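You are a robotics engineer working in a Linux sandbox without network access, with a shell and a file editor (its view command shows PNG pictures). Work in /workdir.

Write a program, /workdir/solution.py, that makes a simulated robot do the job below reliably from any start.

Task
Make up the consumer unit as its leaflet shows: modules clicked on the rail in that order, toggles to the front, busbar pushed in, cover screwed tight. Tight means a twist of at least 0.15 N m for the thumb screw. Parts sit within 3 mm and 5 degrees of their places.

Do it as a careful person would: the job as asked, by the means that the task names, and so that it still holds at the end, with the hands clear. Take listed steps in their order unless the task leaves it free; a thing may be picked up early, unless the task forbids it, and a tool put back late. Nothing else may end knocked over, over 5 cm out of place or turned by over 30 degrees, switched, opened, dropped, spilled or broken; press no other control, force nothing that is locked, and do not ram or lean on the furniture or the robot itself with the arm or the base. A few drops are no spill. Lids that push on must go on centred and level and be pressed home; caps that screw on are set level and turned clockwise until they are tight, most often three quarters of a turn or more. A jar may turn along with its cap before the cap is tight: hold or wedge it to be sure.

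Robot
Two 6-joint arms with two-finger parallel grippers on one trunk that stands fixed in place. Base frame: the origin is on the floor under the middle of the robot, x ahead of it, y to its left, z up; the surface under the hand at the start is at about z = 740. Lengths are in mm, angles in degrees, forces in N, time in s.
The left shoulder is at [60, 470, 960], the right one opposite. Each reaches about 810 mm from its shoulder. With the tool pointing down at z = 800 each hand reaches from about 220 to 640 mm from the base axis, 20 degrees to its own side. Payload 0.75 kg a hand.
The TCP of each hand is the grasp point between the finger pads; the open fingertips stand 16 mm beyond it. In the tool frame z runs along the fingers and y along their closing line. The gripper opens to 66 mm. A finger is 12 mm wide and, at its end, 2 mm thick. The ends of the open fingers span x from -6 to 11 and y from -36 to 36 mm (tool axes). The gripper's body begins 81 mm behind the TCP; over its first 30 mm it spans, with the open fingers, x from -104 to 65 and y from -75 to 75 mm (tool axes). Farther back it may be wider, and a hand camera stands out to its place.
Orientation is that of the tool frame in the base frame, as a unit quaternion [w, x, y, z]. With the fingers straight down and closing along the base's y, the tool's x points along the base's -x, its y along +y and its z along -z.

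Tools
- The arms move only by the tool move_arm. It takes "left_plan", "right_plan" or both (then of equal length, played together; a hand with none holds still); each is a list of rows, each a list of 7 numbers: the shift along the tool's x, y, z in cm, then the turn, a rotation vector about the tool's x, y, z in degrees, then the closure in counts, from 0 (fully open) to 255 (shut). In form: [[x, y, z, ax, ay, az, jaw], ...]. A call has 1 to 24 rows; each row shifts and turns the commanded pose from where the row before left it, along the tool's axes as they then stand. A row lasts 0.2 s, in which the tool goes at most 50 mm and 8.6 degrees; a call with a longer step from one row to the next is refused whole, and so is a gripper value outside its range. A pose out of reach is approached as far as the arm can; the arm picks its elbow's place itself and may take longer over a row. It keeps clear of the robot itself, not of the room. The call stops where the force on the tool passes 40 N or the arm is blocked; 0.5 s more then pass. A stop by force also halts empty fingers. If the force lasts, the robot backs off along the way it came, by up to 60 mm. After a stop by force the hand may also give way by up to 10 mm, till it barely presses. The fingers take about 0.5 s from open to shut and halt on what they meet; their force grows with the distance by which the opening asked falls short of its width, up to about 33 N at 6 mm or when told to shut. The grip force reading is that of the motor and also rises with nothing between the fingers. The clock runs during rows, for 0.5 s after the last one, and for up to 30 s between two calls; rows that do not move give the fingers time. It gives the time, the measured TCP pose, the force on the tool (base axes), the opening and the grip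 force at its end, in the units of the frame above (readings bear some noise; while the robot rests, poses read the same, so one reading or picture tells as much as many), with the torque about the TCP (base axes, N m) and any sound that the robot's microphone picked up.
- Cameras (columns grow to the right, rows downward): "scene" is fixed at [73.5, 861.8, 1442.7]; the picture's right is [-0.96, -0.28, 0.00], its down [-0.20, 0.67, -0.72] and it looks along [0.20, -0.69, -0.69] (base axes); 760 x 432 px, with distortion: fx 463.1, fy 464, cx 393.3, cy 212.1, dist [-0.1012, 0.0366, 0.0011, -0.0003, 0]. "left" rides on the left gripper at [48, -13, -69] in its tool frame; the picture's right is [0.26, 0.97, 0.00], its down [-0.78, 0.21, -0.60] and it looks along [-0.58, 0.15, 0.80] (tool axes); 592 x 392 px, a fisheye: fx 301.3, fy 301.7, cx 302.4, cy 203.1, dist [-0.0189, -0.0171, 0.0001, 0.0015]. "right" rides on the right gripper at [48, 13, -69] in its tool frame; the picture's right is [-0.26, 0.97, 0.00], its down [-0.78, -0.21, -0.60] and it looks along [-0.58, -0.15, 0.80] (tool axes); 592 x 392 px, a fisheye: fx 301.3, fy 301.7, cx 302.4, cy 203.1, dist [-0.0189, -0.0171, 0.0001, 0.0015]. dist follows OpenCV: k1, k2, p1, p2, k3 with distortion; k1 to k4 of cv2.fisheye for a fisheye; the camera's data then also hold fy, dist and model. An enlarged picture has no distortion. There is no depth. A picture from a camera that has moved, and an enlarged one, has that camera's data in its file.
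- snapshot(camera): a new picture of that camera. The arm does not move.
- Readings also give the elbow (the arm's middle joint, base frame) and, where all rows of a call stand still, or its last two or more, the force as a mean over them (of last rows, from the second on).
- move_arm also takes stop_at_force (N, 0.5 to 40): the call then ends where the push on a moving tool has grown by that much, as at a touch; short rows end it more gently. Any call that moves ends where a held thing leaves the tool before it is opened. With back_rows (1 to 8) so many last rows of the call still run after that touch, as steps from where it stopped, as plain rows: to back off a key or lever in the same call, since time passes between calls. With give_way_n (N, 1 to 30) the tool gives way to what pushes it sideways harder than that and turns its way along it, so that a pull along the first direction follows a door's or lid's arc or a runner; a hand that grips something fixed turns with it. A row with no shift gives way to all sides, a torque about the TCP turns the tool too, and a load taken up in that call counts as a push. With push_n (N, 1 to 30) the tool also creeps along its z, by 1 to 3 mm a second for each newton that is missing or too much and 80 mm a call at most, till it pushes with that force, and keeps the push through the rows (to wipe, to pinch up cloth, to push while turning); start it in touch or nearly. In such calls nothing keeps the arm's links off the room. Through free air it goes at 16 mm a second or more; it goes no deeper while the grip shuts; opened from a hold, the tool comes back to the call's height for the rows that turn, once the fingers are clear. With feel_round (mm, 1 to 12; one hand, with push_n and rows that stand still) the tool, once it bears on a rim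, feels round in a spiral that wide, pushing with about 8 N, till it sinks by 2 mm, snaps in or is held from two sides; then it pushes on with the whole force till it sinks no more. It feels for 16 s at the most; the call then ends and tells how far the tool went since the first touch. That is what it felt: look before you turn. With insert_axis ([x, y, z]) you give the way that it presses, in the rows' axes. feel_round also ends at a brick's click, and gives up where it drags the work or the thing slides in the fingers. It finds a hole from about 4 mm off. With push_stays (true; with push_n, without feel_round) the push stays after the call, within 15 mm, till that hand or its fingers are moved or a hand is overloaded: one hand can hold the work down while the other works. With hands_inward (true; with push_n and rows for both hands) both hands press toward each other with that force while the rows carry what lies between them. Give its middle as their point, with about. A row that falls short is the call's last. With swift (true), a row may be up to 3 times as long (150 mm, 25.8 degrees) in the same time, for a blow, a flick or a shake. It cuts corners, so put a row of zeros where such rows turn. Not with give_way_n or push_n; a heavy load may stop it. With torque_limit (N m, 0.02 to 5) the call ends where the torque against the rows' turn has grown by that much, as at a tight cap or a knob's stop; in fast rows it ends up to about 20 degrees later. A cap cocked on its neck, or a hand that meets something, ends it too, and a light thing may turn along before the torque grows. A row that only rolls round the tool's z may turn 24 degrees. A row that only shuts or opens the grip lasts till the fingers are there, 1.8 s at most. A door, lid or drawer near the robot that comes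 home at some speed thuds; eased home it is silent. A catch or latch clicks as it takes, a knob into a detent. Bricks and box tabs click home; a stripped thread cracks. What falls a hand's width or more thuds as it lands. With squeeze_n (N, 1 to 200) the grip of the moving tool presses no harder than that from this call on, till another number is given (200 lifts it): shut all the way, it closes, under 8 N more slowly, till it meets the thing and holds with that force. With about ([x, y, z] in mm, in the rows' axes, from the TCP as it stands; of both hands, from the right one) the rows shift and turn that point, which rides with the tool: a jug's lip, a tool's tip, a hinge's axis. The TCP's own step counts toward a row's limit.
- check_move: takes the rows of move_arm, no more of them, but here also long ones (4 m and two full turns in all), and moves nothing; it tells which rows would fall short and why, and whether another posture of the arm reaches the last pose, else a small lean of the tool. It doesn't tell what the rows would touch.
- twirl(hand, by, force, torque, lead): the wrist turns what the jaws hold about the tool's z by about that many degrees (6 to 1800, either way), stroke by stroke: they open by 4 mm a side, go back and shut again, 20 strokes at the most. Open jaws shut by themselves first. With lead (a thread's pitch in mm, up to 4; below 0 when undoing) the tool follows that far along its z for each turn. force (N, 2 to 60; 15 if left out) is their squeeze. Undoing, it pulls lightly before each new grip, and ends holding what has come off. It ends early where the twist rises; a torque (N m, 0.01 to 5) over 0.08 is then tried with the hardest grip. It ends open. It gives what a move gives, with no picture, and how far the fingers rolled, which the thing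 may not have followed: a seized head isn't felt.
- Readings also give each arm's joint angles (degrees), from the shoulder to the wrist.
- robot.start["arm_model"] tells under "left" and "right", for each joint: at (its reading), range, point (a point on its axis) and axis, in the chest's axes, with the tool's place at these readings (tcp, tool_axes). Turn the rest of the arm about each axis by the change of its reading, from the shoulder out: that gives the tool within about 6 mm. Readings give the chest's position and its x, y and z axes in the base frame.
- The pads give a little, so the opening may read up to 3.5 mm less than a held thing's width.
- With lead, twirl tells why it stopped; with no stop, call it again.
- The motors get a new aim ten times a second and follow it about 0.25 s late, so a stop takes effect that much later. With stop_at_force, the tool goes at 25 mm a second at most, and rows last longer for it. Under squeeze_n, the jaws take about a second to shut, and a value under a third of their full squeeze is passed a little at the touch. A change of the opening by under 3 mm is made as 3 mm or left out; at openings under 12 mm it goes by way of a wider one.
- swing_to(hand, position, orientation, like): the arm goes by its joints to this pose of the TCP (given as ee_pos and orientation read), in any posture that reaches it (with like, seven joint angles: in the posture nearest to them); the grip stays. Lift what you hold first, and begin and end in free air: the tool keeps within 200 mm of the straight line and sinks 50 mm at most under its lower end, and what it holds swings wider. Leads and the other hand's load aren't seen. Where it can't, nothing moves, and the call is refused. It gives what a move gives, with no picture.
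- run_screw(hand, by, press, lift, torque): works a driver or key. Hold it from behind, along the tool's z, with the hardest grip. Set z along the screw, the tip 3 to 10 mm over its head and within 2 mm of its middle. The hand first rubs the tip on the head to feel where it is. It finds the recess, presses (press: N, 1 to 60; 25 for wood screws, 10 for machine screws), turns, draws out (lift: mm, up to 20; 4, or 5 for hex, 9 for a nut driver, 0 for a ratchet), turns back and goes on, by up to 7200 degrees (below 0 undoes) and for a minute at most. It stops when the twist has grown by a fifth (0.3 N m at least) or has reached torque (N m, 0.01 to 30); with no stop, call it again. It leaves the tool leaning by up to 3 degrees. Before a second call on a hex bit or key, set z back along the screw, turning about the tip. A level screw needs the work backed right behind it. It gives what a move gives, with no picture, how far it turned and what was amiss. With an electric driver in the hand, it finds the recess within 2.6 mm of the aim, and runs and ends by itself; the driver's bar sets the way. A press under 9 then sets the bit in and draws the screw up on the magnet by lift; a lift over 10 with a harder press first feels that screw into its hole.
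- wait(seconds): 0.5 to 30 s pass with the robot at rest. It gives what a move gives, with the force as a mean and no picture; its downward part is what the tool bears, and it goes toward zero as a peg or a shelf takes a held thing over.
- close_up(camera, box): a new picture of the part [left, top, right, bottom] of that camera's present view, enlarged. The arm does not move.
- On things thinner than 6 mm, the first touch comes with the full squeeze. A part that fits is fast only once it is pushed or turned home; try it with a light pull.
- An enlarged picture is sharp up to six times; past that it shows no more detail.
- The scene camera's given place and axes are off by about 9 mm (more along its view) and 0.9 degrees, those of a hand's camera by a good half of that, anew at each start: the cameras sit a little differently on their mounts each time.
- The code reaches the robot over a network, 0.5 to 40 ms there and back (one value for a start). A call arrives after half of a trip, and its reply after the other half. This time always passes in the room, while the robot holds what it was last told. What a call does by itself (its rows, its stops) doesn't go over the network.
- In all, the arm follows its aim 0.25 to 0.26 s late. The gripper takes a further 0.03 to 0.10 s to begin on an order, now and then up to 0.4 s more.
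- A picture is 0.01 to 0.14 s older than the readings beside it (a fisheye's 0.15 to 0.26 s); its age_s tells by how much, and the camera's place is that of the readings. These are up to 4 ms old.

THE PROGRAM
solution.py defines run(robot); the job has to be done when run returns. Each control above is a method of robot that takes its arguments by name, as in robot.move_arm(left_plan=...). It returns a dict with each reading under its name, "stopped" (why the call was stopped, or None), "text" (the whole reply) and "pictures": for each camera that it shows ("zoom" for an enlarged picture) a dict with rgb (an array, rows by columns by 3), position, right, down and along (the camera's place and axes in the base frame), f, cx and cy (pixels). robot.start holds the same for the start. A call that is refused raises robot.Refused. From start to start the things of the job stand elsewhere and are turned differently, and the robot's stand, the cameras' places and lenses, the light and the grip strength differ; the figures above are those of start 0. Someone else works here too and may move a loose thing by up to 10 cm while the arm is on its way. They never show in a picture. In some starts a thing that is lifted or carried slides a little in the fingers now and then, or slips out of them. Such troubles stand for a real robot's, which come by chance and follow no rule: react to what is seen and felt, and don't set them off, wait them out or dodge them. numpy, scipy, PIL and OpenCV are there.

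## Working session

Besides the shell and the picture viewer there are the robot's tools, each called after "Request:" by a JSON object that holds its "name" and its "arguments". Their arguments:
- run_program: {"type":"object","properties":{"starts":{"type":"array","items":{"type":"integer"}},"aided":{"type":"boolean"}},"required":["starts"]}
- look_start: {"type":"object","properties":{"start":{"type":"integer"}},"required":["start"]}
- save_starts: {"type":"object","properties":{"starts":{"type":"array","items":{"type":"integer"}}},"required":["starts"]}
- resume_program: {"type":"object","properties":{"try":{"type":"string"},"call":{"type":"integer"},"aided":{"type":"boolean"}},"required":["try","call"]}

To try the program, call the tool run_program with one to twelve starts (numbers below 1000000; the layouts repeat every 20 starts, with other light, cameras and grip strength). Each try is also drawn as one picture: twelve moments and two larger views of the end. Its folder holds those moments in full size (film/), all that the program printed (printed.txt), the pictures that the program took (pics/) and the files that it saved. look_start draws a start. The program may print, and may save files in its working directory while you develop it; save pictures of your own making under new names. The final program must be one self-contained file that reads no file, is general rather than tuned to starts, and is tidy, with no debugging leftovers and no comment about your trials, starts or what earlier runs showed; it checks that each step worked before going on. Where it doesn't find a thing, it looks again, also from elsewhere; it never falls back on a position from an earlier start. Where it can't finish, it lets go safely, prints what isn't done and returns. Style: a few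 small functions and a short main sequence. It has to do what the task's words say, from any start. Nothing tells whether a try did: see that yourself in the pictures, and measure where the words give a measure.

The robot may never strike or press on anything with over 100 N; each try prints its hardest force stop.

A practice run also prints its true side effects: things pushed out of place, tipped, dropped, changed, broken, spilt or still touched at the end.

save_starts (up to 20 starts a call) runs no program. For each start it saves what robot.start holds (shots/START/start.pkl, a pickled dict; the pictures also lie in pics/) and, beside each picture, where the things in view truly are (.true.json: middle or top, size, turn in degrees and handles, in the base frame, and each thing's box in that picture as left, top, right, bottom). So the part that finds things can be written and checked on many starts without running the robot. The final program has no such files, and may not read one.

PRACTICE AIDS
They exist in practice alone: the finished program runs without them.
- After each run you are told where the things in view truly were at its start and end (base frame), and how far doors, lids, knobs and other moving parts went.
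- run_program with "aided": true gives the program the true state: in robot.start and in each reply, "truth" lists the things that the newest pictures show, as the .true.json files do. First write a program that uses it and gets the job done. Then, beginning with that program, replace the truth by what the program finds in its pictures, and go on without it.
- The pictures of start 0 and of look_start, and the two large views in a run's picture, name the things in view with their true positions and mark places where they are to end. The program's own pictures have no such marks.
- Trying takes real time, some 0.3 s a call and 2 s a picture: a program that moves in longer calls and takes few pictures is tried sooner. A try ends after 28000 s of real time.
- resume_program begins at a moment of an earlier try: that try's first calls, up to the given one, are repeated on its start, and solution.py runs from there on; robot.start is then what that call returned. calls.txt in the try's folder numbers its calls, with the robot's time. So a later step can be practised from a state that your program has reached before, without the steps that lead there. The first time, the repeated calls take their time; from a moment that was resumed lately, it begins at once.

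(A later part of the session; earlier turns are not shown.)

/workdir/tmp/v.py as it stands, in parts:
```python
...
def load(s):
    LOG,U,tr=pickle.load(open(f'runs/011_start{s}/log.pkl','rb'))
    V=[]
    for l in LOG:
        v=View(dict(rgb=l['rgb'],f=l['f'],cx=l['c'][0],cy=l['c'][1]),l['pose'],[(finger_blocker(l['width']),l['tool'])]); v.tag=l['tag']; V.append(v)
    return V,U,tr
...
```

```bash
cd /workdir; cat src/calib.py src/detect.py src/plan.py src/bench.py
```

```text
from arm import *


# ---------------------------------------------------------------- calibration

def measure_fingers(arm):
    """Finds where the camera truly sits on the hand, from the fingers' edges."""
    sights = []
    for width in 25, 66:
        arm.grip(width)
        view = arm.picture([150, 90, 450, 390])
        view.pose, view.blockers = arm.read_mount, []
        sights.append((view, finger_shape(arm.width)))
    spread = 7, 5, 8, 0.4, 0.4, 0.4
    T, score = fit(sights, best_fit(sights[:1], np.eye(4), spread, tries=200)[0], np.diag(spread), anchor=np.eye(4))
    arm.mount = inv(T) @ arm.read_mount
    return score


def aimed(arm, eye, target, yaw):
    """The tool's pose that has its camera at eye and target well above the fingers in the picture."""
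    ray = arm.mount[:3, :3] @ unit_vector(np.array([0, -0.2, 1]))
    T = down((0, 0, 0), yaw)
    swing = np.cross(T[:3, :3] @ ray, unit_vector(target - eye))
    T = turn(*np.degrees(unit_vector(swing) * np.arcsin(norm(swing)))) @ T
    return shift(*(eye - apply(T, arm.mount[:3, 3]))) @ T


def viewpoints(arm, target, count=5):
    """Poses that see the target from postures as unlike as can be, in an order of short ways."""
    rng, found = np.random.default_rng(1), []
    for far in np.linspace(0, 1, 1500):
        eye = target + [rng.uniform(-110, 110), rng.uniform(-1, 1) * (90 + 600 * far), rng.uniform(250, 320 + 100 * far)]
        T = aimed(arm, eye, target, rng.uniform(-110, 110))
        near = norm(T[:3, 3] - 200 * T[:3, 2] - arm.chain.points[1]) < 575
        q = arm.joints_for(T) if near and T[2, 2] < 0.6 * far - 0.8 and 240 < T[0, 3] < 450 else None
        if q is not None and q[2] > 35 and q[4] > 25 and abs(q[3]) < 70 and abs(q[5]) < 110:
            found.append((T, q))
        if len(found) == 30:
            break
    chosen = found[:1]
    while len(chosen) < min(count, len(found)):
        chosen.append(max(found, key=lambda a: min(norm((a[1] - b[1]) * [1, 1, 1, 1, 1, 0.6]) for b in chosen)))
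    chosen.sort(key=lambda a: a[1][5] * np.sign(-arm.q[5]))
    return [T for T, _ in chosen]


def solve_offsets(arm, seen, T, known):
    """Sets the joint offsets so that the sightings (joints, pose in the tool) agree on one level
    pose near T, which may shift unless it is known. Gives that pose and the worst miss."""
    spread = np.r_[1.5, 1, 1, 2.5, 2.5, 4, [0.7] * 3, [0.25] * 3, np.array([50, 50, 8, 10]) * (0.01 if known else 1)]

    def misses(x):
        arm.offset, arm.flange = x[:6], nudge(np.eye(4), x[6:12])
        level = nudge(T, np.r_[x[12:15], 0, 0, x[15]])
        return level, np.array([gap(level, arm.pose_at(q) @ S) for q, S in seen]) / [0.7, 0.7, 0.7, 0.2, 0.2, 0.2]

    x = least_squares(lambda x: np.r_[misses(x)[1].ravel(), x / spread], np.zeros(16)).x
    level, miss = misses(x)
    return level, np.abs(miss).max()
from calib import *


# ---------------------------------------------------------------- finding things

class EdgeMaps:
    """The edges of several views, laid on level planes over a patch of the bench and sorted by bearing."""
    BINS, RIM = 12, 90

    def __init__(self, views, low, high, cell):
        self.low, self.cell, self.planes = np.array(low, float), cell, {}
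        self.size = np.int32((high - self.low) / cell) + 1
        self.views = [(view, *self.outline(view)) for view in views]

    @staticmethod
    def outline(view):
        """The view's mask of what the hand leaves free, and rays to its edges and a step along them."""
        def rays(uv):
            return np.c_[(uv - view.centre) / view.f, np.ones(len(uv))] @ view.pose[:3, :3].T

        h, w = view.img.shape[:2]
        grid = np.stack(np.meshgrid(np.arange(4, w, 8), np.arange(4, h, 8)), -1)
        free = view.shows(view.pose[:3, 3] + 200 * rays(grid.reshape(-1, 2))).reshape(grid.shape[:2])
        free = cv2.resize(cv2.erode(np.float32(free), np.ones((3, 3))), (w, h))
        slope = np.stack([cv2.Sobel(view.img, cv2.CV_32F, 1 - k, k) / 4 for k in (0, 1)], -1)
        slope = np.take_along_axis(slope, norm(slope, axis=3).argmax(2)[..., None, None], 2)[:, :, 0]
        v, u = np.nonzero(cv2.Canny(np.int16(1000 * slope[..., 0]), np.int16(1000 * slope[..., 1]), 35, 50, L2gradient=True) * (free > 0.5))
        size, along = norm(slope[v, u], axis=1), unit_vector(slope[v, u])[:, ::-1] * [1, -1]
        order = np.argsort(size)
        return free, rays(np.c_[u, v])[order], rays(np.c_[u, v] + along)[order], (size ** 2 / (size ** 2 + 0.08 ** 2))[order]

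    def plane(self, z):
        """By bearing and cell, from 0 to 4: how well the views agree on an edge at this height."""
        if z not in self.planes:
            w, h = self.size + 2 * self.RIM
            origin = self.low - self.RIM * self.cell
            total, cover = np.zeros((self.BINS, h, w), np.float32), np.zeros((h, w), np.float32)
            for view, free, at, ahead, strength in self.views:
                eye = view.pose[:3, 3]
                a, b = ((eye + r * ((z - eye[2]) / r[:, 2:].clip(None, -0.2)) - [*origin, 0]) / self.cell for r in (at, ahead))
                ok = ((a[:, :2] > 0) & (a[:, :2] < [w - 1, h - 1])).all(1) & (at[:, 2] < -0.2)
                bearing = np.arctan2(*(b - a)[ok, 1::-1].T) / np.pi * self.BINS
                marks = np.zeros_like(total)
                for k in np.floor(bearing), np.ceil(bearing):
                    marks[np.int32(k) % self.BINS, np.int32(a[ok, 1] + 0.5), np.int32(a[ok, 0] + 0.5)] = strength[ok]
                total += [cv2.dilate(m, np.ones((3, 3))) for m in marks]
                K = np.array([[view.f, 0, view.centre[0]], [0, view.f, view.centre[1]], [0, 0, 1]])
                H = K @ view.pose[:3, :3].T @ np.c_[np.eye(3, 2) * self.cell, [*origin, z] - eye]
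                cover += cv2.warpPerspective(free, H, (int(w), int(h)), flags=cv2.WARP_INVERSE_MAP)
            total /= cover.clip(1)
            self.planes[z] = np.uint8((total - 0.6 * cv2.blur(total.mean(0), (5, 5))).clip(0, 0.8) * 5 + 0.5)
        return self.planes[z]

    def sweep(self, thing, rests, count):
        """The poses, made of the rests by shifts and turns on their plane, that meet the most edges."""
        (w, h), shape = self.size, thing.shape
        best, which, poses = np.zeros((h, w), np.float32), np.zeros((h, w), int), []
        for rest in rests:
            rest = shift(*-apply(rest, thing.middle)[:2]) @ rest
            P, D = apply(rest, shape.P), shape.D @ rest[:3, :3].T
            seen = np.flatnonzero(shape.seen_from(apply(inv(rest), [0, 0, P[:, 2].max() + 300])) & (np.abs(D[:, 2]) < 0.5))
            seen = seen[np.linspace(0, len(seen) - 1, 60).astype(int)]
            planes = [self.plane(z) for z in 2 * self.cell * np.round(P[seen, 2] / (2 * self.cell))]
            for yaw in np.linspace(0, 360, 2 * int(1.6 * norm(P[seen, :2], axis=1).max() / self.cell + 6), endpoint=False):
                cells = np.int32(apply(turn(z=yaw), P[seen])[:, :2] / self.cell + self.RIM + 0.5)
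                bins = np.int32(np.round((np.degrees(np.arctan2(D[seen, 1], D[seen, 0])) + yaw) / 180 * self.BINS)) % self.BINS
                total = np.zeros((h, w), np.uint8)
                for plane, k, (i, j) in zip(planes, bins, cells):
                    total += plane[k, j:j + h, i:i + w]
                better = total > best
                best[better], which[better] = total[better], len(poses)
                poses.append(turn(z=yaw) @ rest)
        rank = best + cv2.GaussianBlur(best, (0, 0), 1) / 240
        j, i = np.nonzero(rank == cv2.dilate(rank, np.ones((7, 7))))
        order = np.argsort(-rank[j, i])[:count]
        return [(best[j, i] / 240, shift(*(self.low + self.cell * np.array([i, j]))) @ poses[which[j, i]]) for j, i in zip(j[order], i[order])]
from detect import *


# ---------------------------------------------------------------- planning grasps and regrasps

class Relief:
    """The heights of all that stands on the bench, widened by a margin."""
    CELL, ORIGIN = 2.0, np.array([0, -800])

    def __init__(self, board, things):
        self.level = board.pose[2, 3]
        xy = np.stack(np.meshgrid(np.arange(450), np.arange(900)), -1) * self.CELL + self.ORIGIN
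        behind = (xy - board.pose[:2, 3]) @ board.pose[:2, 1] - 185
        self.heights = np.float32(self.level - BOARD_HEIGHT + 1.4 * behind.clip(0))      # the table and the leaflet
        self.heights[xy[..., 0] < 172] = self.level + 90                                # the robot's stand
        for thing in board, *things:
            for low, high in thing.shape.boxes:
                P, mask = apply(thing.pose, box_corners(low, high)), np.zeros(self.heights.shape, np.uint8)
                cv2.fillConvexPoly(mask, cv2.convexHull(np.int32(np.round((P[:, :2] - self.ORIGIN) / self.CELL))), 1)
                np.maximum(self.heights, P[:, 2].max(), out=self.heights, where=mask > 0)
        self.heights = cv2.dilate(self.heights, np.ones((3, 3)))
        self.wide = cv2.dilate(self.heights, np.ones((7, 7)))

    def under(self, P, wide=False):
        ij = np.int32((P[..., :2] - self.ORIGIN) / self.CELL + 0.5).clip(0, np.array(self.heights.shape[::-1]) - 1)
        return (self.wide if wide else self.heights)[ij[..., 1], ij[..., 0]]


def backed_off(T, floor):
    """Tool poses drawn back along the fingers till their tips are above the floor."""
    T, fall = T.copy(), np.maximum(-T[..., 2, 2], 0.6)
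    T[..., :3, 3] -= T[..., :3, 2] * np.maximum((floor - T[..., 2, 3]) / fall + 16.4, 30)[..., None]
    return T


def grasp_costs(arm, thing, G, opening, poses, relief):
    """How awkward the grasp G is with the thing at each of the poses; infinite where it can't be made."""
    T, cost = poses @ G, np.full(len(poses), np.inf)
    which = np.flatnonzero(T[:, 2, 2] < -0.5)
    lifted = T[which]
    lifted[:, 2, 3] += relief.level + CARRY - apply(poses[which], thing.corners)[..., 2].min(1)
    q = np.array([arm.postures(P) for P in (T[which], lifted, backed_off(T[which], relief.level + HOVER))])
    q, which = q[:, np.isfinite(q).all((0, 2))], which[np.isfinite(q).all((0, 2))]
    P = apply(T[which], hand_points(opening))
    need = np.interp(hand_points(opening)[:, 2], [-81, 0], [10, 1.5])
    strain = np.maximum.reduce([36 - q[..., 2], 25 - q[..., 4], np.abs(q[..., 3]) - 70, np.abs(q[..., 5]) - 155, 0 * q[..., 0]])
    cramp = (P[..., 2] - relief.under(P, wide=True) < need).any(1)
    cost[which] = np.where((P[..., 2] - relief.under(P) < need).any(1), np.inf, strain.max(0) / 5 + 1.5 * cramp)
    return cost


def free_places(thing, board, relief):
    """Poses in which the thing can be put down on the board, and how cramped each is."""
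    grid = np.array([board.pose @ shift(x, y) for x in range(-400, 401, 20) for y in range(-133, 140, 10)])
    grid = grid[np.abs(relief.under(grid[:, :3, 3]) - relief.level) < 1]
    places, costs = [], []
    for i, rest in enumerate(thing.rests):
        low, high = apply(rest, thing.corners).min(0), apply(rest, thing.corners).max(0)
        middle, half = (low + high) / 2 * [1, 1, 0], (high - low) / 2 + 3
        foot = np.array(list(product(*(np.linspace(-h, h, int(h / 6) + 2) for h in half[:2]), [0])))
        for yaw in range(0, 360, 30):
            P = apply(grid @ turn(z=yaw), foot)
            flat = (np.abs(relief.under(P) - relief.level) < 1).all(1)
            places.append(grid[flat] @ turn(z=yaw) @ shift(*-middle) @ rest)
            costs.append(1.5 * (relief.under(P[flat], wide=True) > relief.level + 1).any(1) + 2 * (i > 0))
    return np.concatenate(places), np.concatenate(costs)


def plan_grasp(arms, thing, goals, board, relief):
    """The best next grasp toward having the thing in the first arm's hand, fit for one of the goals.
    Gives the arm, the grasp and, unless that is the last one, places to put it down with their costs."""
    ways = list(product(arms, thing.grasps))

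    def costs(poses):
        return np.array([grasp_costs(arm, thing, g.pose, g.opening, poses, relief) + g.cost for arm, g in ways])

    here = costs(thing.pose[None])[:, 0]
    last = np.array([0 if arm is arms[0] and g.final and np.isfinite(arm.postures(goals @ g.pose)).any() else np.inf
                     for arm, g in ways])
    if (here + last).min() < REGRASP:
        return *ways[np.argmin(here + last)], None
    places, cramp = free_places(thing, board, relief)
    there, rest = costs(places), last
    for _ in range(3):
        worth = (there + rest[:, None]).min(0) + cramp + REGRASP
        rest = np.minimum(last, (there + worth).min(1, initial=np.inf))
    best = np.argmin(here + rest)
    if np.isinf(here[best] + rest[best]):
        raise Trouble(f'no way to grip the {thing.name} part was found')
    return *ways[best], None if last[best] == rest[best] else (places, worth)


CARRY, HOVER, REGRASP = 102, 90, 10         # heights over the board for loads and fingertips; the cost of a regrasp
from plan import *
import dbg  # dev


# ---------------------------------------------------------------- what is known of the bench

class Bench:
    """The two arms and the things found so far."""
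    PARKED = {'left': down((280, 520, 1050), 0), 'right': down((280, -380, 1050), 0)}

    def __init__(self, robot):
        self.arms = self.left, self.right = Arm(robot, 'left'), Arm(robot, 'right')
        self.board, self.unit = Thing('board', board_shape()), Thing('unit', unit_shape())
        self.loose, self.working = [], None

    @property
    def level(self):
        return self.board.pose[2, 3]

    def things(self, but=None):
        for arm in self.arms:
            if arm.load:
                arm.load.pose = arm.pose @ arm.grasp
        return [t for t in (self.unit, *self.loose) if t is not but and t.pose is not None]

    def blockers(self, but):
        return [(t.shape, t.pose) for t in self.things(but)]

    def relief(self, but):
        return Relief(self.board, self.things(but))

    def fitted(self, thing, place):
        """From now on the thing is part of the unit."""
        self.loose.remove(thing)
        self.unit.shape.join(thing.shape, place[:3, 3])

    def use(self, arm):
        """Gets the other arm out of this one's way."""
        other = self.right if arm is self.left else self.left
        if self.working is not arm:
            other.travel(self.PARKED[other.hand], 880)
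        self.working = arm

    def refind(self, view, thing, spread, least):
        """Corrects a thing's pose by a picture; tells whether it was there."""
        T, score = best_fit([(view, thing.shape)], thing.pose, spread, others=self.blockers(thing))
        dbg.log('  refind', thing.name, '%.2f' % score, gap(thing.pose, T), dbg.show(view, [(thing.shape, T)], thing.name, self.blockers(thing)))  # dev
        if score > least:
            thing.pose = T
        return score > least

    def check_load(self, arm, view, spread=(3, 0.7, 3, 1, 3, 1)):
        """Finds how the load sits in the fingers."""
        thing, T = arm.load, arm.pose @ arm.grasp
        T, score = best_fit([(view, thing.shape)], T, spread, arm.pose @ shift(z=10), others=self.blockers(thing))
        dbg.log('  held', thing.name, '%.2f' % score, gap(arm.grasp, inv(arm.pose) @ T), 'w', arm.width, dbg.show(view, [(thing.shape, T)], 'held', self.blockers(thing)))  # dev
        arm.grasp = inv(arm.pose) @ T
```

```bash
cd /workdir; cat src/job.py src/exp.py src/dbg.py
```

```text
from bench import *


# ---------------------------------------------------------------- handling

WIDE = [110, 0, 490, 330]       # the part of a hand camera's view that shows the load and what is under it


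class Seat:
    """A place for an arm's load, fixed to the unit or the board. Offsets are in the base's axes."""

    def __init__(self, bench, arm, base, place):
        self.bench, self.arm, self.base, self.place = bench, arm, base, place

    def tool(self, x=0.0, y=0.0, z=0.0):
        return self.base.pose @ shift(x, y, z) @ self.place @ inv(self.arm.grasp)

    def off(self):
        return gap(self.place, inv(self.base.pose) @ self.arm.pose @ self.arm.grasp)

    def look(self, spread=3):
        """Finds the load and the unit in one picture."""
        view = self.arm.picture(WIDE)
        self.bench.check_load(self.arm, view, (1.5, 0.5, 1.5, 1, 1.5, 1))
        if not self.bench.refind(view, self.base, (spread, spread, 1.5, 0.3, 0.3, spread / 3), 0.6):
            raise Trouble('the unit is not where it was')
        dbg.log(' off', self.off())  # dev
        return self.off()

    def lower(self, hunt=((0, 0),), slack=2.0, force=2.0):
        """Lets the load down lightly; where it catches, lifts it a little and tries the hunt's next offset."""
        trim = np.zeros(2)
        for i, offset in enumerate(hunt):
            if i:
                self.arm.go(self.tool(*(offset + trim), self.off()[2] + 5), step=2.5)
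            before = np.inf
            while self.off()[2] < before - 1.5:
                before = self.off()[2]
                self.arm.go(self.tool(*(offset + trim), max(before - 4, -0.5)), step=2, push=(0, 0, -force))
                dbg.log(' lower', offset + trim, self.off(), self.arm.reading('wrist_force'))  # dev
                if self.off()[2] < slack:
                    return
            trim = (trim + 0.7 * (offset - self.off()[:2])).clip(-3, 3)
        raise Trouble(f'the {self.arm.load.name} part would not go down into its place')


def take(bench, arm, thing, grasp):
    """Looks at the thing afresh, grips it, lifts it and sees how it sits in the fingers."""
    bench.use(arm)
    arm.grip(grasp.opening, at_once=False)
    hover = backed_off(thing.pose @ grasp.pose, bench.level + HOVER)
    aside = hover @ shift(np.clip(apply(inv(grasp.pose), thing.corners)[:, 0].max() - 35, 0, 45))
    arm.travel(hover if np.isnan(arm.postures(aside)).any() else aside, bench.level + HOVER + 10)
    if not bench.refind(arm.look(apply(thing.pose, thing.corners)), thing, (6, 6, 1.5, 0.4, 0.4, 3), 0.3):
        raise Trouble(f'the {thing.name} part is not where it was')
    T = thing.pose @ grasp.pose
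    arm.go(backed_off(T, bench.level + HOVER), T @ shift(z=-24), step=20)
    arm.go(T, step=8)
    dbg.log('  at', gap(T, arm.pose))  # dev
    arm.settle(T, 1.5, 2)
    dbg.log('  settled', gap(T, arm.pose))  # dev
    arm.grip(0)
    if not -3.5 < arm.width - grasp.span < 2:
        raise Trouble(f'the fingers missed the {thing.name} part')
    arm.load, arm.grasp = thing, inv(arm.pose) @ thing.pose
    arm.go(arm.raised(T, bench.level + CARRY), step=20)
    bench.check_load(arm, arm.look(apply(arm.pose @ arm.grasp, thing.corners)), (3, 0.7, 3, 4 if thing.name == 'cover' else 1, 3, 1))
    dbg.log('  grip vs plan', gap(grasp.pose, inv(arm.grasp)))  # dev


def let_go(bench, arm, opening):
    """Lets up, opens the fingers and draws them back."""
    arm.press()
    arm.load.pose, arm.load = arm.pose @ arm.grasp, None
    arm.grip(opening)
    arm.go(backed_off(arm.pose, bench.level + HOVER), step=20)


def put_down(bench, arm, opening, places, costs):
    """Sets the load down at the best of the places that its present grasp allows."""
    thing = arm.load
    costs = costs + grasp_costs(arm, thing, inv(arm.grasp), opening, places, bench.relief(thing))
    if np.isinf(costs.min(initial=np.inf)):
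        raise Trouble(f'there is no room to put the {thing.name} part down')
    seat = Seat(bench, arm, bench.board, inv(bench.board.pose) @ places[np.argmin(costs)])
    dbg.log(' put down', dbg.pv(seat.place), costs.min())  # dev
    arm.travel(seat.tool(z=7), bench.level + CARRY)
    seat.lower(slack=3)
    let_go(bench, arm, opening)


def fetch(bench, thing, seats):
    """Gets a thing into the left hand, gripped so that it can go to one of the seats in the unit."""
    for _ in range(5):
        arm, grasp, onward = plan_grasp(bench.arms, thing, bench.unit.pose @ seats, bench.board, bench.relief(thing))
        dbg.log('TAKE', thing.name, arm.hand, dbg.pv(thing.pose), 'tool z', (thing.pose @ grasp.pose)[:3, 2], grasp[1:], 't', arm.reply['t'])  # dev
        take(bench, arm, thing, grasp)
        if onward is None:
            return grasp
        put_down(bench, arm, grasp.opening, *onward)
    raise Trouble(f'the {thing.name} part could not be brought into the left hand')


def press_home(arm, direction):
    """Presses harder and harder till something snaps in; tells whether it did."""
    arm.sounds = ''
    for force in range(8, 29, 4):
        before = arm.pose  # dev
        arm.press(force * direction)
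        dbg.log(' press', force, gap(before, arm.pose)[:3], arm.reading('wrist_force'), arm.sounds)  # dev
        if arm.sounds:
            break
    arm.press()
    return bool(arm.sounds)


# ---------------------------------------------------------------- the steps

def click_on(bench, thing, x):
    """Clicks a module on the rail."""
    arm, place = bench.left, shift(x, RAIL_Y, SEAT_Z)
    grasp = fetch(bench, thing, place[None])
    seat = Seat(bench, arm, bench.unit, place)
    arm.travel(seat.tool(5, 0, 88), bench.level + CARRY)
    seat.look(6)
    arm.go(seat.tool(4, 2, 27), step=20)
    seat.look()
    arm.go(seat.tool(0.4, 2, 24), seat.tool(0.4, 1.5, 14), seat.tool(0.4, 0, 9), step=4)
    seat.look()
    seat.lower([(0.4, 0), (0.4, 0), (0.4, -1), (0.4, 1), (0, -2), (0, 2)], slack=2.5)
    if not press_home(arm, -bench.unit.pose[:3, 2]):
        raise Trouble(f'the {thing.name} module did not click')
    seat.look()
    let_go(bench, arm, grasp.opening)
    bench.fitted(thing, place)


def lay_busbar(bench, bar):
    arm, place = bench.left, shift(BUSBAR_X, -52, RIB_TOP)
    fetch(bench, bar, place[None])
    seat = Seat(bench, arm, bench.unit, place)
    arm.travel(seat.tool(0, 0, 72), bench.level + CARRY)
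    seat.look(6)
    arm.go(seat.tool(0, 0, 34), step=20)
    seat.look()
    arm.go(seat.tool(0, 0, 7), step=6)
    seat.look()
    arm.settle(seat.tool(0, 0, 5), 1.0, 2)
    seat.lower(slack=1.5)
    seat.look()
    let_go(bench, arm, 20)


BUSBAR_X = 18
from dbg import *
from job import *
ORDER='red black blue yellow blue green yellow green blank'.split(); XS=[-81,-45,-18,0,18,36,54,72,90]
def calibrate(a,U,known):
    S=Thing('unit',unit_shape()); seen=[]
    for k,T in enumerate(viewpoints(a,U[:3,3])):
        a.go(T,rest=1); v=a.look(apply(U,S.corners),25 if k<2 else 12)
        G,sc=best_fit([(v,S.shape)],U,(12,12,8,2,2,3),tries=40)
        log(a.hand,k,a.q.round(0),'score %.2f'%sc,gap(U,G))
        if sc>.75:
            seen.append((a.q-a.PLAY*a.side,inv(a.pose)@G)); U2,m=solve_offsets(a,seen,U,known)
            if not known: U=U2
    log(a.hand,'offsets',a.offset,'flange',gap(np.eye(4),a.flange),'worst %.1f'%m,'unit',pv(U))
    return U
def setup(robot,right=True):
    b=Bench(robot); L,R=b.arms
    U0=truth(robot,'consumer unit')
    b.use(L); log(measure_fingers(L))
    U=calibrate(L,U0,False); C=U@inv(U0); b.unit.pose=U; n={}
    b.board.pose=C@shift(z=9)@truth(robot,'consumer unit kit board')
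    if right: b.use(R); log(measure_fingers(R)); calibrate(R,U,True)
    for t in robot.start['truth']:
        k=n[t['name']]=n.get(t['name'],-1)+1; w=t['name'].split()
        if t['tilt'] or w[-1] in('unit','board','leaflet'): continue
        th=busbar() if w[-1]=='busbar' else cover() if w[-1]=='cover' else screw() if w[-1]=='screw' else module(w[0])
        th.pose=C@truth(robot,t['name'],k); b.loose.append(th)
    return b
def nearest(b,name): return min([t for t in b.loose if t.name==name],key=lambda k:norm(k.pose[:2,3]-[60,470]))
def refresh(b):
    for t in b.loose:
        n=busbar() if t.name=='busbar' else cover() if t.name=='cover' else screw() if t.name=='screw' else module(t.name)
        t.shape,t.grasps,t.rests,t.corners=n.shape,n.grasps,n.rests,n.corners
    b.unit.shape=unit_shape(); b.board.shape=board_shape(); names=[t.name for t in b.loose]
    for n,x in list(zip(ORDER,XS))[:9-sum(n in ORDER for n in names)]: b.unit.shape.join(module(n).shape,np.r_[x,15,14])
    if 'busbar' not in names: b.unit.shape.join(busbar_shape(),np.r_[18,-32.6,30])
    if 'cover' not in names: b.unit.shape.join(cover_shape(),np.r_[0,0,WALL_TOP])
    return b
"""development hooks: logging of moves and overlays of fits"""
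import pickle,time,os,sys
import vis,arm
from arm import *
np.set_printoptions(precision=2,suppress=True,linewidth=220)
N=[0]
def draw(view,items,others=(),scale=1):
    im=np.ascontiguousarray((255*(view.rgb[:,:,::-1]/255.)**.8).astype(np.uint8))
    for shape,T in items:
        m=edge_marks(view,shape,T,[o for o in list(items)+list(others) if o[1] is not T],3)
        if not len(m[0]): continue
        w=edge_rows(view,T,m,0.9)[:,1]
        for p,ww in zip(view.project(apply(T,m[0])),w): cv2.circle(im,(int(round(p[0]*16)),int(round(p[1]*16))),16,(0,255,0) if ww>.4 else (255,0,255),-1,cv2.LINE_AA,4)
    return im
def show(view,items,tag='',others=()):
    N[0]+=1; os.makedirs('ov',exist_ok=True)
    cv2.imwrite(f'ov/{N[0]:03d}_{tag}.jpg',draw(view,items,others),[1,88]); return N[0]
def truth(robot,name,k=0):
    t=[t for t in robot.start['truth'] if t['name']==name][k]
    return shift(*t['centre'][:2],t['foot_top_z'][0])@turn(z=t['yaw'])
def pv(T): return np.r_[T[:3,3],rotvec(T@turn(z=-yaw_of(T)))[:2],yaw_of(T)]
class Proxy:
    """counts calls, logs replies"""
    def __init__(s,robot,n=0): s.r=robot; s.n=n; s.start=robot.start; s.Refused=robot.Refused; s.f=open('calls.log','w')
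    def __getattr__(s,name):
        def f(**kw):
            t=time.time(); r=getattr(s.r,name)(**kw); s.n+=1
            if name not in('close_up','snapshot','check_move'):
                h=kw.get('hand') or ('left' if 'left_plan' in kw else 'right' if 'right_plan' in kw else 'left')
                extra={k:v for k,v in r.items() if not k.startswith(('left','right','chest','stopped in','stops so')) and k not in('t','text','pictures','truth') and v}
                opts={k:(len(v) if k.endswith('plan') else v) for k,v in kw.items()}
                print(s.n,r['t'],name,opts,r[h+'_ee_pos'],'F',r[h+'_wrist_force'],'M',r[h+'_ft_torque'],'w',r[h+'_grip_width'],r[h+'_grip_force'],extra or '',file=s.f,flush=True)
            return r
        return f
LOGF=[]
def log(*a):
    if not LOGF: LOGF.append(open('dev.log','w'))
    print(*a,file=LOGF[0],flush=True)
class Pk(pickle.Pickler):
    def persistent_id(s,o): return 'robot' if isinstance(o,Proxy) else None
def checkpoint(robot,name,state):
    with open(f'ck_{name}.pkl','wb') as f: pickle.dump((robot.n,N[0]),f); Pk(f).dump(state)
    log('CHECKPOINT',name,'call',robot.n)
def restore(robot,path):
    class U(pickle.Unpickler):
        def persistent_load(s,p): return robot
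    with open(path,'rb') as f:
        robot.n,N[0]=pickle.load(f); return U(f).load()
def pic(path):
    import json
    j=json.load(open(path+'.json')); j['rgb']=cv2.imread(path+'.png')[:,:,::-1]
    return View(j,camera_pose(j))
def parfit(views,make,par,names,Ts,spread,rounds=3,step=.4):
    """coordinate search on shape parameters; one pose per view"""
    par=dict(par)
    def sc(p):
        sh=make(**p); out=[fit([(v,sh)],T,spread,(5,3)) for v,T in zip(views,Ts)]
        return np.mean([o[1] for o in out]),[o[0] for o in out]
    best,Ts=sc(par)
    for r in range(rounds):
        for n in names:
            for d in (step,-step,3*step,-3*step):
                while True:
                    p=dict(par); p[n]+=d; s,T2=sc(p)
                    if s>best+1e-4: best,par,Ts=s,p,T2
                    else: break
        step/=2
    return par,best,Ts
```

```bash
cd /workdir; cat runs/021_start19/solution.py; echo -------; cat runs/025_start19/solution.py; echo ------; cat runs/027_start19/solution.py; echo -----; cat tmp/d.py tmp/v.py; cat runs/011_start10/solution.py
```

```text
import sys; sys.path.insert(0,'/workdir/src')
from exp import *
def run(robot):
    robot=Proxy(robot); b=refresh(restore(robot,'/workdir/runs/019_start19/ck_touch.pkl'))
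    bar=nearest(b,'busbar'); L=b.left; U=b.unit
    def tip(y,z): return U.pose@shift(18,y,z)@down((0,0,0),-90,-15)@shift(-7.35,0,-16.4)
    L.press(); L.go(tip(-50,38),tip(-55,90),step=10); b.fitted(bar,shift(18,-33,30))
    cov=nearest(b,'cover'); place=shift(z=WALL_TOP)
    log('cover',pv(cov.pose))
    g=fetch(b,cov,place[None]); log('F',L.reading('wrist_force'),L.reading('ft_torque'),'held',pv(L.pose@L.grasp))
    checkpoint(robot,'cover_up',b)
    seat=Seat(b,L,U,place)
    def look(sp=3):
        v=L.picture([0,0,592,392]); b.check_load(L,v,(1.5,.5,1.5,2,1.5,1)); b.refind(v,U,(sp,sp,1.5,.3,.3,sp/3),.5); log('off',seat.off(),L.reading('wrist_force'))
    look()
    L.travel(seat.tool(0,0,85),b.level+CARRY); look(5)
    L.go(seat.tool(0,0,50),step=10); look()
    L.go(seat.tool(0,0,30),step=6); look()
    L.go(seat.tool(0,0,22),step=3); look()
    checkpoint(robot,'cover_over',b)
    L.settle(seat.tool(0,0,20),.7,3); look()
    for z in (16,12,8,4,1,-1):
        L.go(seat.tool(0,0,z),step=2); look()
        if seat.off()[2]>z+4: break
    let_go(b,L,18)
    v=L.picture([0,0,592,392]); b.refind(v,cov,(3,3,5,2,2,1),.5); log('cover rel',pv(inv(U.pose)@cov.pose))
    checkpoint(robot,'cover_on',b)
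-------
import sys; sys.path.insert(0,'/workdir/src')
from exp import *
def bearing(arm,p): d=p[:2]-arm.chain.points[0,:2]; return np.degrees(np.arctan2(d[1],d[0]))
def run(robot):
    robot=Proxy(robot); b=refresh(restore(robot,'/workdir/runs/021_start19/ck_cover_on.pkl'))
    L=b.left; U=b.unit; cov=nearest(b,'cover')
    hs=Shape(); hs.ring(0,0,0,2.6,-1,32)
    for side in (1,-1):
        sc=min([t for t in b.loose if t.name=='screw' and t.pose[2,3]<780],key=lambda k:norm(k.pose[:2,3]-[60,470]))
        sc.pose=shift(*sc.pose[:3,3])@turn(z=bearing(L,sc.pose[:3,3]))
        g=Grasp(down((0,0,18),0)@shift(-.5,0,-16.4),22.6,40,0,True)
        take(b,L,sc,g)
        place=shift(side*POST_X,POST_Y,POST_TOP-WALL_TOP); place=place@turn(z=bearing(L,(cov.pose@place)[:3,3])-yaw_of(cov.pose))
        seat=Seat(b,L,cov,place)
        def look(sp=3):
            v=L.picture(WIDE); b.refind(v,cov,(sp,sp,1.5,.3,.3,sp/3),.5)
            v=L.look(apply(L.pose@L.grasp,sc.corners)); b.check_load(L,v,(1.5,.5,1.5,1,3,.01)); log('off',seat.off(),L.reading('wrist_force'),L.sounds)
        L.sounds=''
        L.travel(seat.tool(0,0,40),b.level+CARRY); look(5)
        H=cov.pose@place; v=L.look(apply(H,box_corners((-8,-8,0),(8,8,4))),5); H2,s=best_fit([(v,hs)],H,(1.5,1.5,.05,.01,.01,.01)); log('hole',s,gap(H,H2),show(v,[(hs,H2)],'hole'))
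        seat.place=place=inv(cov.pose)@H2
        L.go(seat.tool(0,0,12),step=8); look()
        L.go(seat.tool(0,0,6),step=3); look()
        for z in (2,-1.5):
            L.go(seat.tool(0,0,z),step=1.5); look()
            if seat.off()[2]>z+3: break
        L.press(); L.grip(32); look(); 
        sc.pose=L.pose@L.grasp; L.load=None
        P=shift(*sc.pose[:2,3],U.pose[2,3]+69.5); L.settle(P@down((0,0,0),bearing(L,P[:3,3]))@shift(0,0,-16.4),1,3)
        def roll(by,step=24,rest=0,**o):
            n=int(abs(by)/step)+1; q=L.q[5]
            L.call('move_arm',left_plan=[[0,0,0,0,0,by/n,L.jaw]]*n+[[0,0,0,0,0,0,L.jaw]]*rest,**o); L.lead[5]-=by
            if L.reply['stopped']: L.lead=np.zeros(6)
            log('roll %.0f -> %.1f'%(by,q-L.q[5]),'q6 %.0f'%L.q[5],'tz %.3f'%(np.array(L.reading('ft_torque'))@L.pose[:3,2]),L.reading('wrist_force'),L.width,L.reading('grip_force'),L.reply['stopped'],L.sounds,L.reply['t'])
            return L.reply['stopped']
        for i in range(22):
            roll(L.q[5]+L.lead[5]-105)
            T=P@down((0,0,0),bearing(L,P[:3,3])+105)@shift(0,0,-16.4); log('miss',gap(T,L.pose)); L.settle(T,1.8,2); L.press()
            L.jaw=255; L.command([L.q+L.lead],squeeze_n=15)
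            st=roll(210,torque_limit=.12)
            if st: break
            L.grip(34)
            if i%4: continue
            v=L.picture(WIDE); b.refind(v,cov,(3,3,1.5,.3,.3,1),.5)
            v=L.look(apply(cov.pose@place,sc.corners)); b.refind(v,sc,(1,1,3,1,1,.01),.3); log('screw',pv(inv(cov.pose@place)@sc.pose),'tool',apply(inv(sc.pose)@L.pose,[0,0,16.4]))
        log(L.reply['text'])
        L.command([L.q+L.lead],squeeze_n=200)
        for i in range(25):
            roll(1.5,rest=2)
            if abs(np.array(L.reading('ft_torque'))@L.pose[:3,2])>.3: break
        L.press(); L.grip(34)
        v=L.picture(WIDE); b.refind(v,cov,(3,3,1.5,.3,.3,1),.5)
        v=L.look(apply(cov.pose@place,sc.corners)); b.refind(v,sc,(1,1,3,1,1,.01),.3); log('screw',pv(inv(cov.pose@place)@sc.pose))
        L.grip(40); L.go(backed_off(L.pose,b.level+130),step=20)
        checkpoint(robot,f'screw{side}',b)
------
import sys; sys.path.insert(0,'/workdir/src')
from exp import *
def run(robot):
    robot=Proxy(robot); b=refresh(restore(robot,'/workdir/runs/025_start19/ck_screw1.pkl'))
    L=b.left; L.call('wait',seconds=.5); L.lead=np.zeros(6); L.jaw=125
    def yaw():
        r=robot.snapshot(camera='left'); return [(t['yaw'],t['centre']) for t in r['truth'] if t['name']=='thumb screw' and t['centre'][0]<300]
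    def roll(by,step=24,rest=0,**o):
        n=int(abs(by)/step)+1; q=L.q[5]
        L.call('move_arm',left_plan=[[0,0,0,0,0,by/n,L.jaw]]*n+[[0,0,0,0,0,0,L.jaw]]*rest,**o); L.lead[5]-=by
        if L.reply['stopped']: L.lead=np.zeros(6)
        log('roll %.0f -> %.1f'%(by,q-L.q[5]),'q6 %.1f lead %.2f'%(L.q[5],L.lead[5]),'tz %.3f'%(np.array(L.reading('ft_torque'))@L.pose[:3,2]),L.width,L.reading('grip_force'),L.reply['stopped'],L.sounds,yaw())
        return L.reply['stopped']
    roll(-210); log(L.reply.keys())
    L.jaw=255; L.command([L.q+L.lead],squeeze_n=200)
    for i in range(22):
        roll(10,step=5.1,rest=2)
    L.grip(34); roll(-120)
    L.call('twirl',hand='left',by=90,torque=0.2,lead=.7); log({k:v for k,v in L.reply.items() if not k.startswith(('right','chest','pict','text','truth'))},yaw())
-----
from v import *
from detect import *
for s in map(int,sys.argv[1:]):
    V,U,tr=load(s); u=[t for t in tr if t['name']=='consumer unit'][0]; U0=shift(*u['centre'][:2],749)@turn(z=u['yaw']); C=U@inv(U0)
    views=[v for v in V if v.tag in('mod','back','cover')]
    t=time.time(); M=EdgeMaps(views,(190,-330),(580,750),2.0); print('start',s,'outline',time.time()-t)
    cent=np.array([apply(C,t['centre']) for t in tr])
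    for th,n in (module('blue'),10),(module('red'),6),(module('blank'),6),(busbar(),3),(cover(),2),(screw(),5):
        t=time.time(); R=M.sweep(th,[shift(z=U[2,3])@r for r in (*th.rests,*th.stands)],n); print(th.name,'%.1fs'%(time.time()-t))
        for sc,T in R:
            d=norm(cent-apply(T,th.middle),axis=1); k=d.argmin(); print('   %.2f'%sc,apply(T,th.middle).round(),'up',T[2,:3].round(),'yaw %.0f'%yaw_of(T),'|',tr[k]['name'],'%.0f'%d[k])
import sys; sys.path.insert(0,'/workdir/src')
from dbg import *
def load(s):
    LOG,U,tr=pickle.load(open(f'runs/011_start{s}/log.pkl','rb'))
    V=[]
    for l in LOG:
        v=View(dict(rgb=l['rgb'],f=l['f'],cx=l['c'][0],cy=l['c'][1]),l['pose'],[(finger_blocker(l['width']),l['tool'])]); v.tag=l['tag']; V.append(v)
    return V,U,tr
def rect(v,B,z,x0,x1,y0,y1,k):
    X,Y=np.meshgrid(np.arange(x0,x1,1/k),np.arange(y1,y0,-1/k)); uv=v.project(apply(B,np.stack([X,Y,X*0+z],-1)))
    return cv2.remap(v.rgb[:,:,::-1],uv.astype(np.float32),None,cv2.INTER_CUBIC)
if __name__=='__main__':
    ims=[]
    for s in 16,2:
        V,U,tr=load(s); B=U@shift(0,30,0)
        for v in [v for v in V if v.tag=='mod'][:2]:
            im=rect(v,B,10,30,440,-160,160,1.8)
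            for x in range(50,440,50): cv2.line(im,(int((x-30)*1.8),0),(int((x-30)*1.8),12),(0,255,255)); cv2.putText(im,str(x),(int((x-30)*1.8),24),0,.4,(0,255,255))
            for y in range(-150,160,50): cv2.line(im,(0,int((160-y)*1.8)),(12,int((160-y)*1.8)),(0,255,255)); cv2.putText(im,str(y),(14,int((160-y)*1.8)),0,.4,(0,255,255))
            ims.append(im)
    cv2.imwrite('tmp/a.png',np.vstack([np.hstack(ims[:2]),np.hstack(ims[2:])]))
import sys; sys.path.insert(0,'/workdir/src')
from dbg import *
from calib import *
LOG=[]
def keep(tag,a,v): LOG.append(dict(tag=tag,hand=a.hand,pose=v.pose,tool=a.pose,width=a.width,rgb=v.rgb,f=v.f,c=v.centre,q=a.q,side=a.side,mount=a.mount))
def calibrate(a,U,known):
    S=unit_shape(); seen=[]
    corners=[(x,y,20) for x in(-135,135) for y in (-105,105)]
    for k,T in enumerate(viewpoints(a,U[:3,3])):
        a.go(T,rest=1); v=a.look(apply(U,corners),25 if k<2 else 10); keep('cal',a,v)
        G,sc=best_fit([(v,S)],U,(12,12,8,2,2,3),tries=20 if k<2 else 5)
        show(v,[(S,G)],'cal'); print(a.hand,k,a.q.round(0),'score %.2f'%sc,gap(U,G))
        if sc>.6:
            seen.append((a.q-a.PLAY*a.side,inv(a.pose)@G)); U2,m=solve_offsets(a,seen,U,known)
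            if not known: U=U2
    print(a.hand,'offsets',a.offset,'flange',gap(np.eye(4),a.flange),'worst %.1f'%m,'unit',pv(U))
    return U
def run(robot):
    L,R=Arm(robot,'left'),Arm(robot,'right')
    U0=truth(robot,'consumer unit')
    R.go(down([280,-380,1050],0))
    L.go(down([300,230,1000],0,25),rest=1); keep('leaf',L,L.picture([140,0,470,260]))
    L.go(down([300,240,1070],0,-20),rest=1); keep('over',L,L.picture([100,0,500,392]))
    for a in L,R:
        sc=measure_fingers(a); print(a.hand,'fingers %.2f'%sc,gap(a.read_mount,a.mount))
    U=calibrate(L,U0,False); print('true',pv(U0))
    L.go(aimed(L,apply(U,[-285,0,330]),apply(U,[-285,0,0]),0),rest=1); keep('cover',L,L.picture([110,0,490,340]))
    L.go(aimed(L,apply(U,[30,40,250]),apply(U,[30,150,0]),0),rest=1); keep('back',L,L.picture([110,0,490,320]))
    E=[]
    rng=np.random.default_rng(2)
    for k in range(4):
        T=down(apply(U,[rng.uniform(-90,90),15,110]),90); L.go(shift(0,0,40)@T,T); e=[gap(T,L.pose)]
        for i in range(4): L.go(T); e.append(gap(T,L.pose))
        E.append(e)
    print('settle\n',np.abs(E).mean(0),'\n',np.array(E)[0])
    L.go(down([280,520,1050],0))
    calibrate(R,U,True)
    for u in 230,370:
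        tg=apply(U,[u,35,0])
        for dy in range(0,200,20):
            T=aimed(R,tg+[-dy*.5,-dy,320],tg,60)
            if R.reaches(T): break
        R.go(T,rest=1); keep('mod',R,R.picture([110,0,490,340]))
    pickle.dump((LOG,U,robot.start['truth']),open('log.pkl','wb')); print('t',R.reply['t'])
```

View /workdir/start0/pics/000_scene.png

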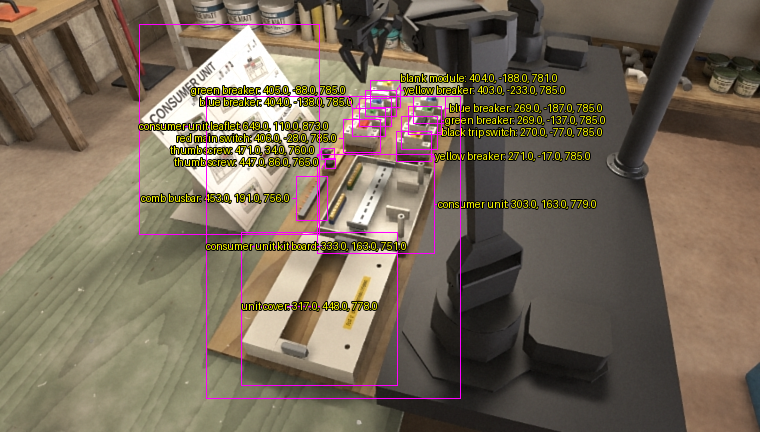

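```bash
cd /workdir; ls shots/0 shots/0/pics; python3 - <<'E'
import json,glob
for s in range(20):
    import pickle
    fs=sorted(glob.glob(f'shots/{s}/pics/*.true.json'))
    T={}
    for f in fs:
        j=json.load(open(f))
        j=j if isinstance(j,list) else j.get('things',j)
        for t in j:
            T[(t['name'],tuple(t['centre']))]=t
    u=[t for t in T.values() if t['name']=='consumer unit']
    b=[t for t in T.values() if 'board' in t['name']]
    st=pickle.load(open(f'shots/{s}/start.pkl','rb'))
    print(s,len(T),u and (u[0]['centre'],u[0]['yaw']),b and (b[0]['centre'],b[0]['yaw']),st['left_ee_pos'],st['right_ee_pos'])
E
cat runs/011_start10/printed.txt | head -40; ls runs/011_start10/ov
```

```text
shots/0:
pics
start.pkl

shots/0/pics:
000_left.json
000_left.png
000_left.true.json
000_right.json
000_right.png
000_right.true.json
000_scene.json
000_scene.png
000_scene.true.json
0 16 ([303.0, 163.0, 779.0], -91.0) ([333.0, 163.0, 751.0], -91.0) [327.7, 135.0, 1057.6] [281.0, -70.4, 1042.1]
1 16 ([361.0, 275.0, 779.0], -90.0) ([391.0, 275.0, 751.0], -90.0) [398.3, 321.8, 1071.6] [352.3, -32.6, 961.9]
2 15 ([336.0, 180.0, 779.0], -89.0) ([366.0, 180.0, 751.0], -89.0) [312.3, 167.6, 1093.4] [336.1, -110.4, 1018.0]
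3 16 ([333.0, 316.0, 779.0], -90.0) ([344.0, 319.0, 751.0], -90.0) [323.7, 325.9, 1071.8] [353.5, -1.2, 961.9]
4 16 ([298.0, 173.0, 779.0], -88.0) ([328.0, 174.0, 751.0], -88.0) [323.9, 143.3, 1031.4] [277.5, -83.9, 1086.6]
5 16 ([347.0, 166.0, 779.0], -89.0) ([377.0, 166.0, 751.0], -89.0) [359.6, 214.2, 1065.8] [339.1, -101.0, 1023.4]
6 16 ([298.0, 120.0, 779.0], -90.0) ([328.0, 120.0, 751.0], -90.0) [345.6, 74.5, 962.6] [401.3, -275.3, 1065.5]
7 16 ([349.0, 153.0, 779.0], -88.0) ([379.0, 154.0, 751.0], -88.0) [400.4, 203.4, 989.7] [326.8, -136.8, 1001.8]
8 16 ([345.0, 295.0, 779.0], -90.0) ([375.0, 295.0, 751.0], -90.0) [381.3, 329.3, 1064.5] [350.3, -47.6, 962.6]
9 15 ([398.0, 268.0, 779.0], -92.0) ([428.0, 267.0, 751.0], -92.0) [341.5, 242.0, 1064.0] [345.4, -78.3, 1024.1]
10 16 ([334.0, 139.0, 779.0], -90.0) ([364.0, 139.0, 751.0], -90.0) [334.1, 118.6, 1049.8] [327.2, -134.1, 1023.1]
11 16 ([304.0, 169.0, 779.0], -90.0) ([334.0, 169.0, 751.0], -90.0) [326.2, 138.6, 1051.5] [272.6, -98.6, 1082.5]
12 16 ([339.0, 244.0, 779.0], -90.0) ([369.0, 244.0, 751.0], -90.0) [341.0, 241.8, 1077.3] [284.7, -56.5, 1048.3]
13 16 ([303.0, 269.0, 779.0], -92.0) ([333.0, 268.0, 751.0], -92.0) [384.6, 332.4, 1041.2] [349.9, -52.2, 1003.1]
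14 16 ([356.0, 165.0, 779.0], -89.0) ([386.0, 166.0, 751.0], -89.0) [321.1, 149.9, 1009.4] [324.2, -142.5, 1025.1]
15 16 ([300.0, 360.0, 779.0], -90.0) ([330.0, 360.0, 751.0], -90.0) [321.3, 479.4, 1003.6] [353.5, 6.9, 961.8]
16 16 ([290.0, 117.0, 779.0], -89.0) ([320.0, 117.0, 751.0], -89.0) [342.3, 88.8, 987.8] [315.8, -160.8, 1047.7]
17 16 ([360.0, 234.0, 779.0], -90.0) ([390.0, 234.0, 751.0], -90.0) [374.4, 317.8, 1084.0] [281.2, -71.5, 1070.2]
18 16 ([337.0, 132.0, 779.0], -91.0) ([367.0, 132.0, 751.0], -91.0) [331.4, 125.1, 1004.5] [326.3, -137.7, 1061.8]
19 16 ([292.0, 330.0, 779.0], -90.0) ([322.0, 330.0, 751.0], -90.0) [335.0, 465.2, 1036.1] [284.2, 51.8, 961.1]
left fingers 0.39 [-5.68  1.07  0.15 -0.44  0.25  0.6 ]
right fingers 0.43 [-6.22  1.93  0.1   0.4   0.39 -0.72]
left 0 [21. 20. 89. 42. 80. 86.] score 0.95 [ 7.61  8.56  3.57  1.25 -1.3  -0.7 ]
left 1 [ 40. -16. 132.  36.  35.  83.] score 0.96 [-6.57  2.58  3.29  0.53 -0.37  0.04]
left 2 [49. 27. 70.  9. 98. 26.] score 0.97 [ 3.59 -4.38  2.32  0.49 -0.5   0.04]
left 3 [ 57.   3. 105. -14.  72. -35.] score 0.94 [ 1.41  1.46  0.16  0.43 -0.37  0.04]
left 4 [ 52.  48.  37. -15. 117. -83.] score 0.95 [ 4.6  -5.73 -1.12 -0.13 -0.19 -0.21]
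left offsets [-0.01  0.01 -0.46  1.44  2.06  0.07] flange [-0.12 -0.36  3.75  0.43  0.05 -0.  ] worst 4.0 unit [326.88 136.01 759.68   0.     0.   -90.97]
true [334. 139. 749.   0.   0. -90.]
settle
 [[1.59 1.62 2.66 0.35 0.1  0.2 ]
 [0.99 0.49 2.17 0.24 0.25 0.21]
 [1.11 0.94 1.45 0.16 0.21 0.07]
 [0.69 0.94 1.09 0.17 0.15 0.22]
 [0.69 0.58 0.51 0.16 0.11 0.1 ]] 
 [[ 3.25 -3.05 -1.66  0.1  -0.12 -0.1 ]
 [ 0.07  0.59 -5.2   0.64  0.41 -0.17]
 [-0.87  1.58 -1.22  0.1   0.2   0.09]
 [-1.14  1.79 -1.46  0.22  0.15  0.39]
 [-2.13  0.74 -1.17  0.2   0.12  0.22]]
right 0 [ 68.  39.  59.   5.  55. 121.] score 0.91 [ 5.82  9.18 -1.39  0.62 -1.27  3.65]
right 1 [63. 25. 84. 24. 44. 56.] score 0.95 [-3.11 -6.04 -6.45 -1.5   0.3   0.95]
right 2 [46. 38. 64. 42. 77. 12.] score 0.95 [ 5.48 -3.44 -3.93 -0.91 -0.25  0.31]
right 3 [ 73.  25.  78. -14.  64. -17.] score 0.95 [-0.25  0.21 -0.38  0.48 -0.07  0.21]
right 4 [ 47.  42.  37.  12.  96. -76.] score 0.96 [3.22 1.63 0.83 0.24 0.04 0.29]
right offsets [-0.21 -0.93  0.53  1.17  1.47  2.77] flange [-0.74  1.49  0.77 -1.03 -1.14  0.01] worst 2.3 unit [326.88 136.01 759.68   0.     0.   -90.97]
t 98.8
001_cal.jpg
002_cal.jpg
003_cal.jpg
004_cal.jpg
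005_cal.jpg
006_cal.jpg
007_cal.jpg
008_cal.jpg
009_cal.jpg
010_cal.jpg
```

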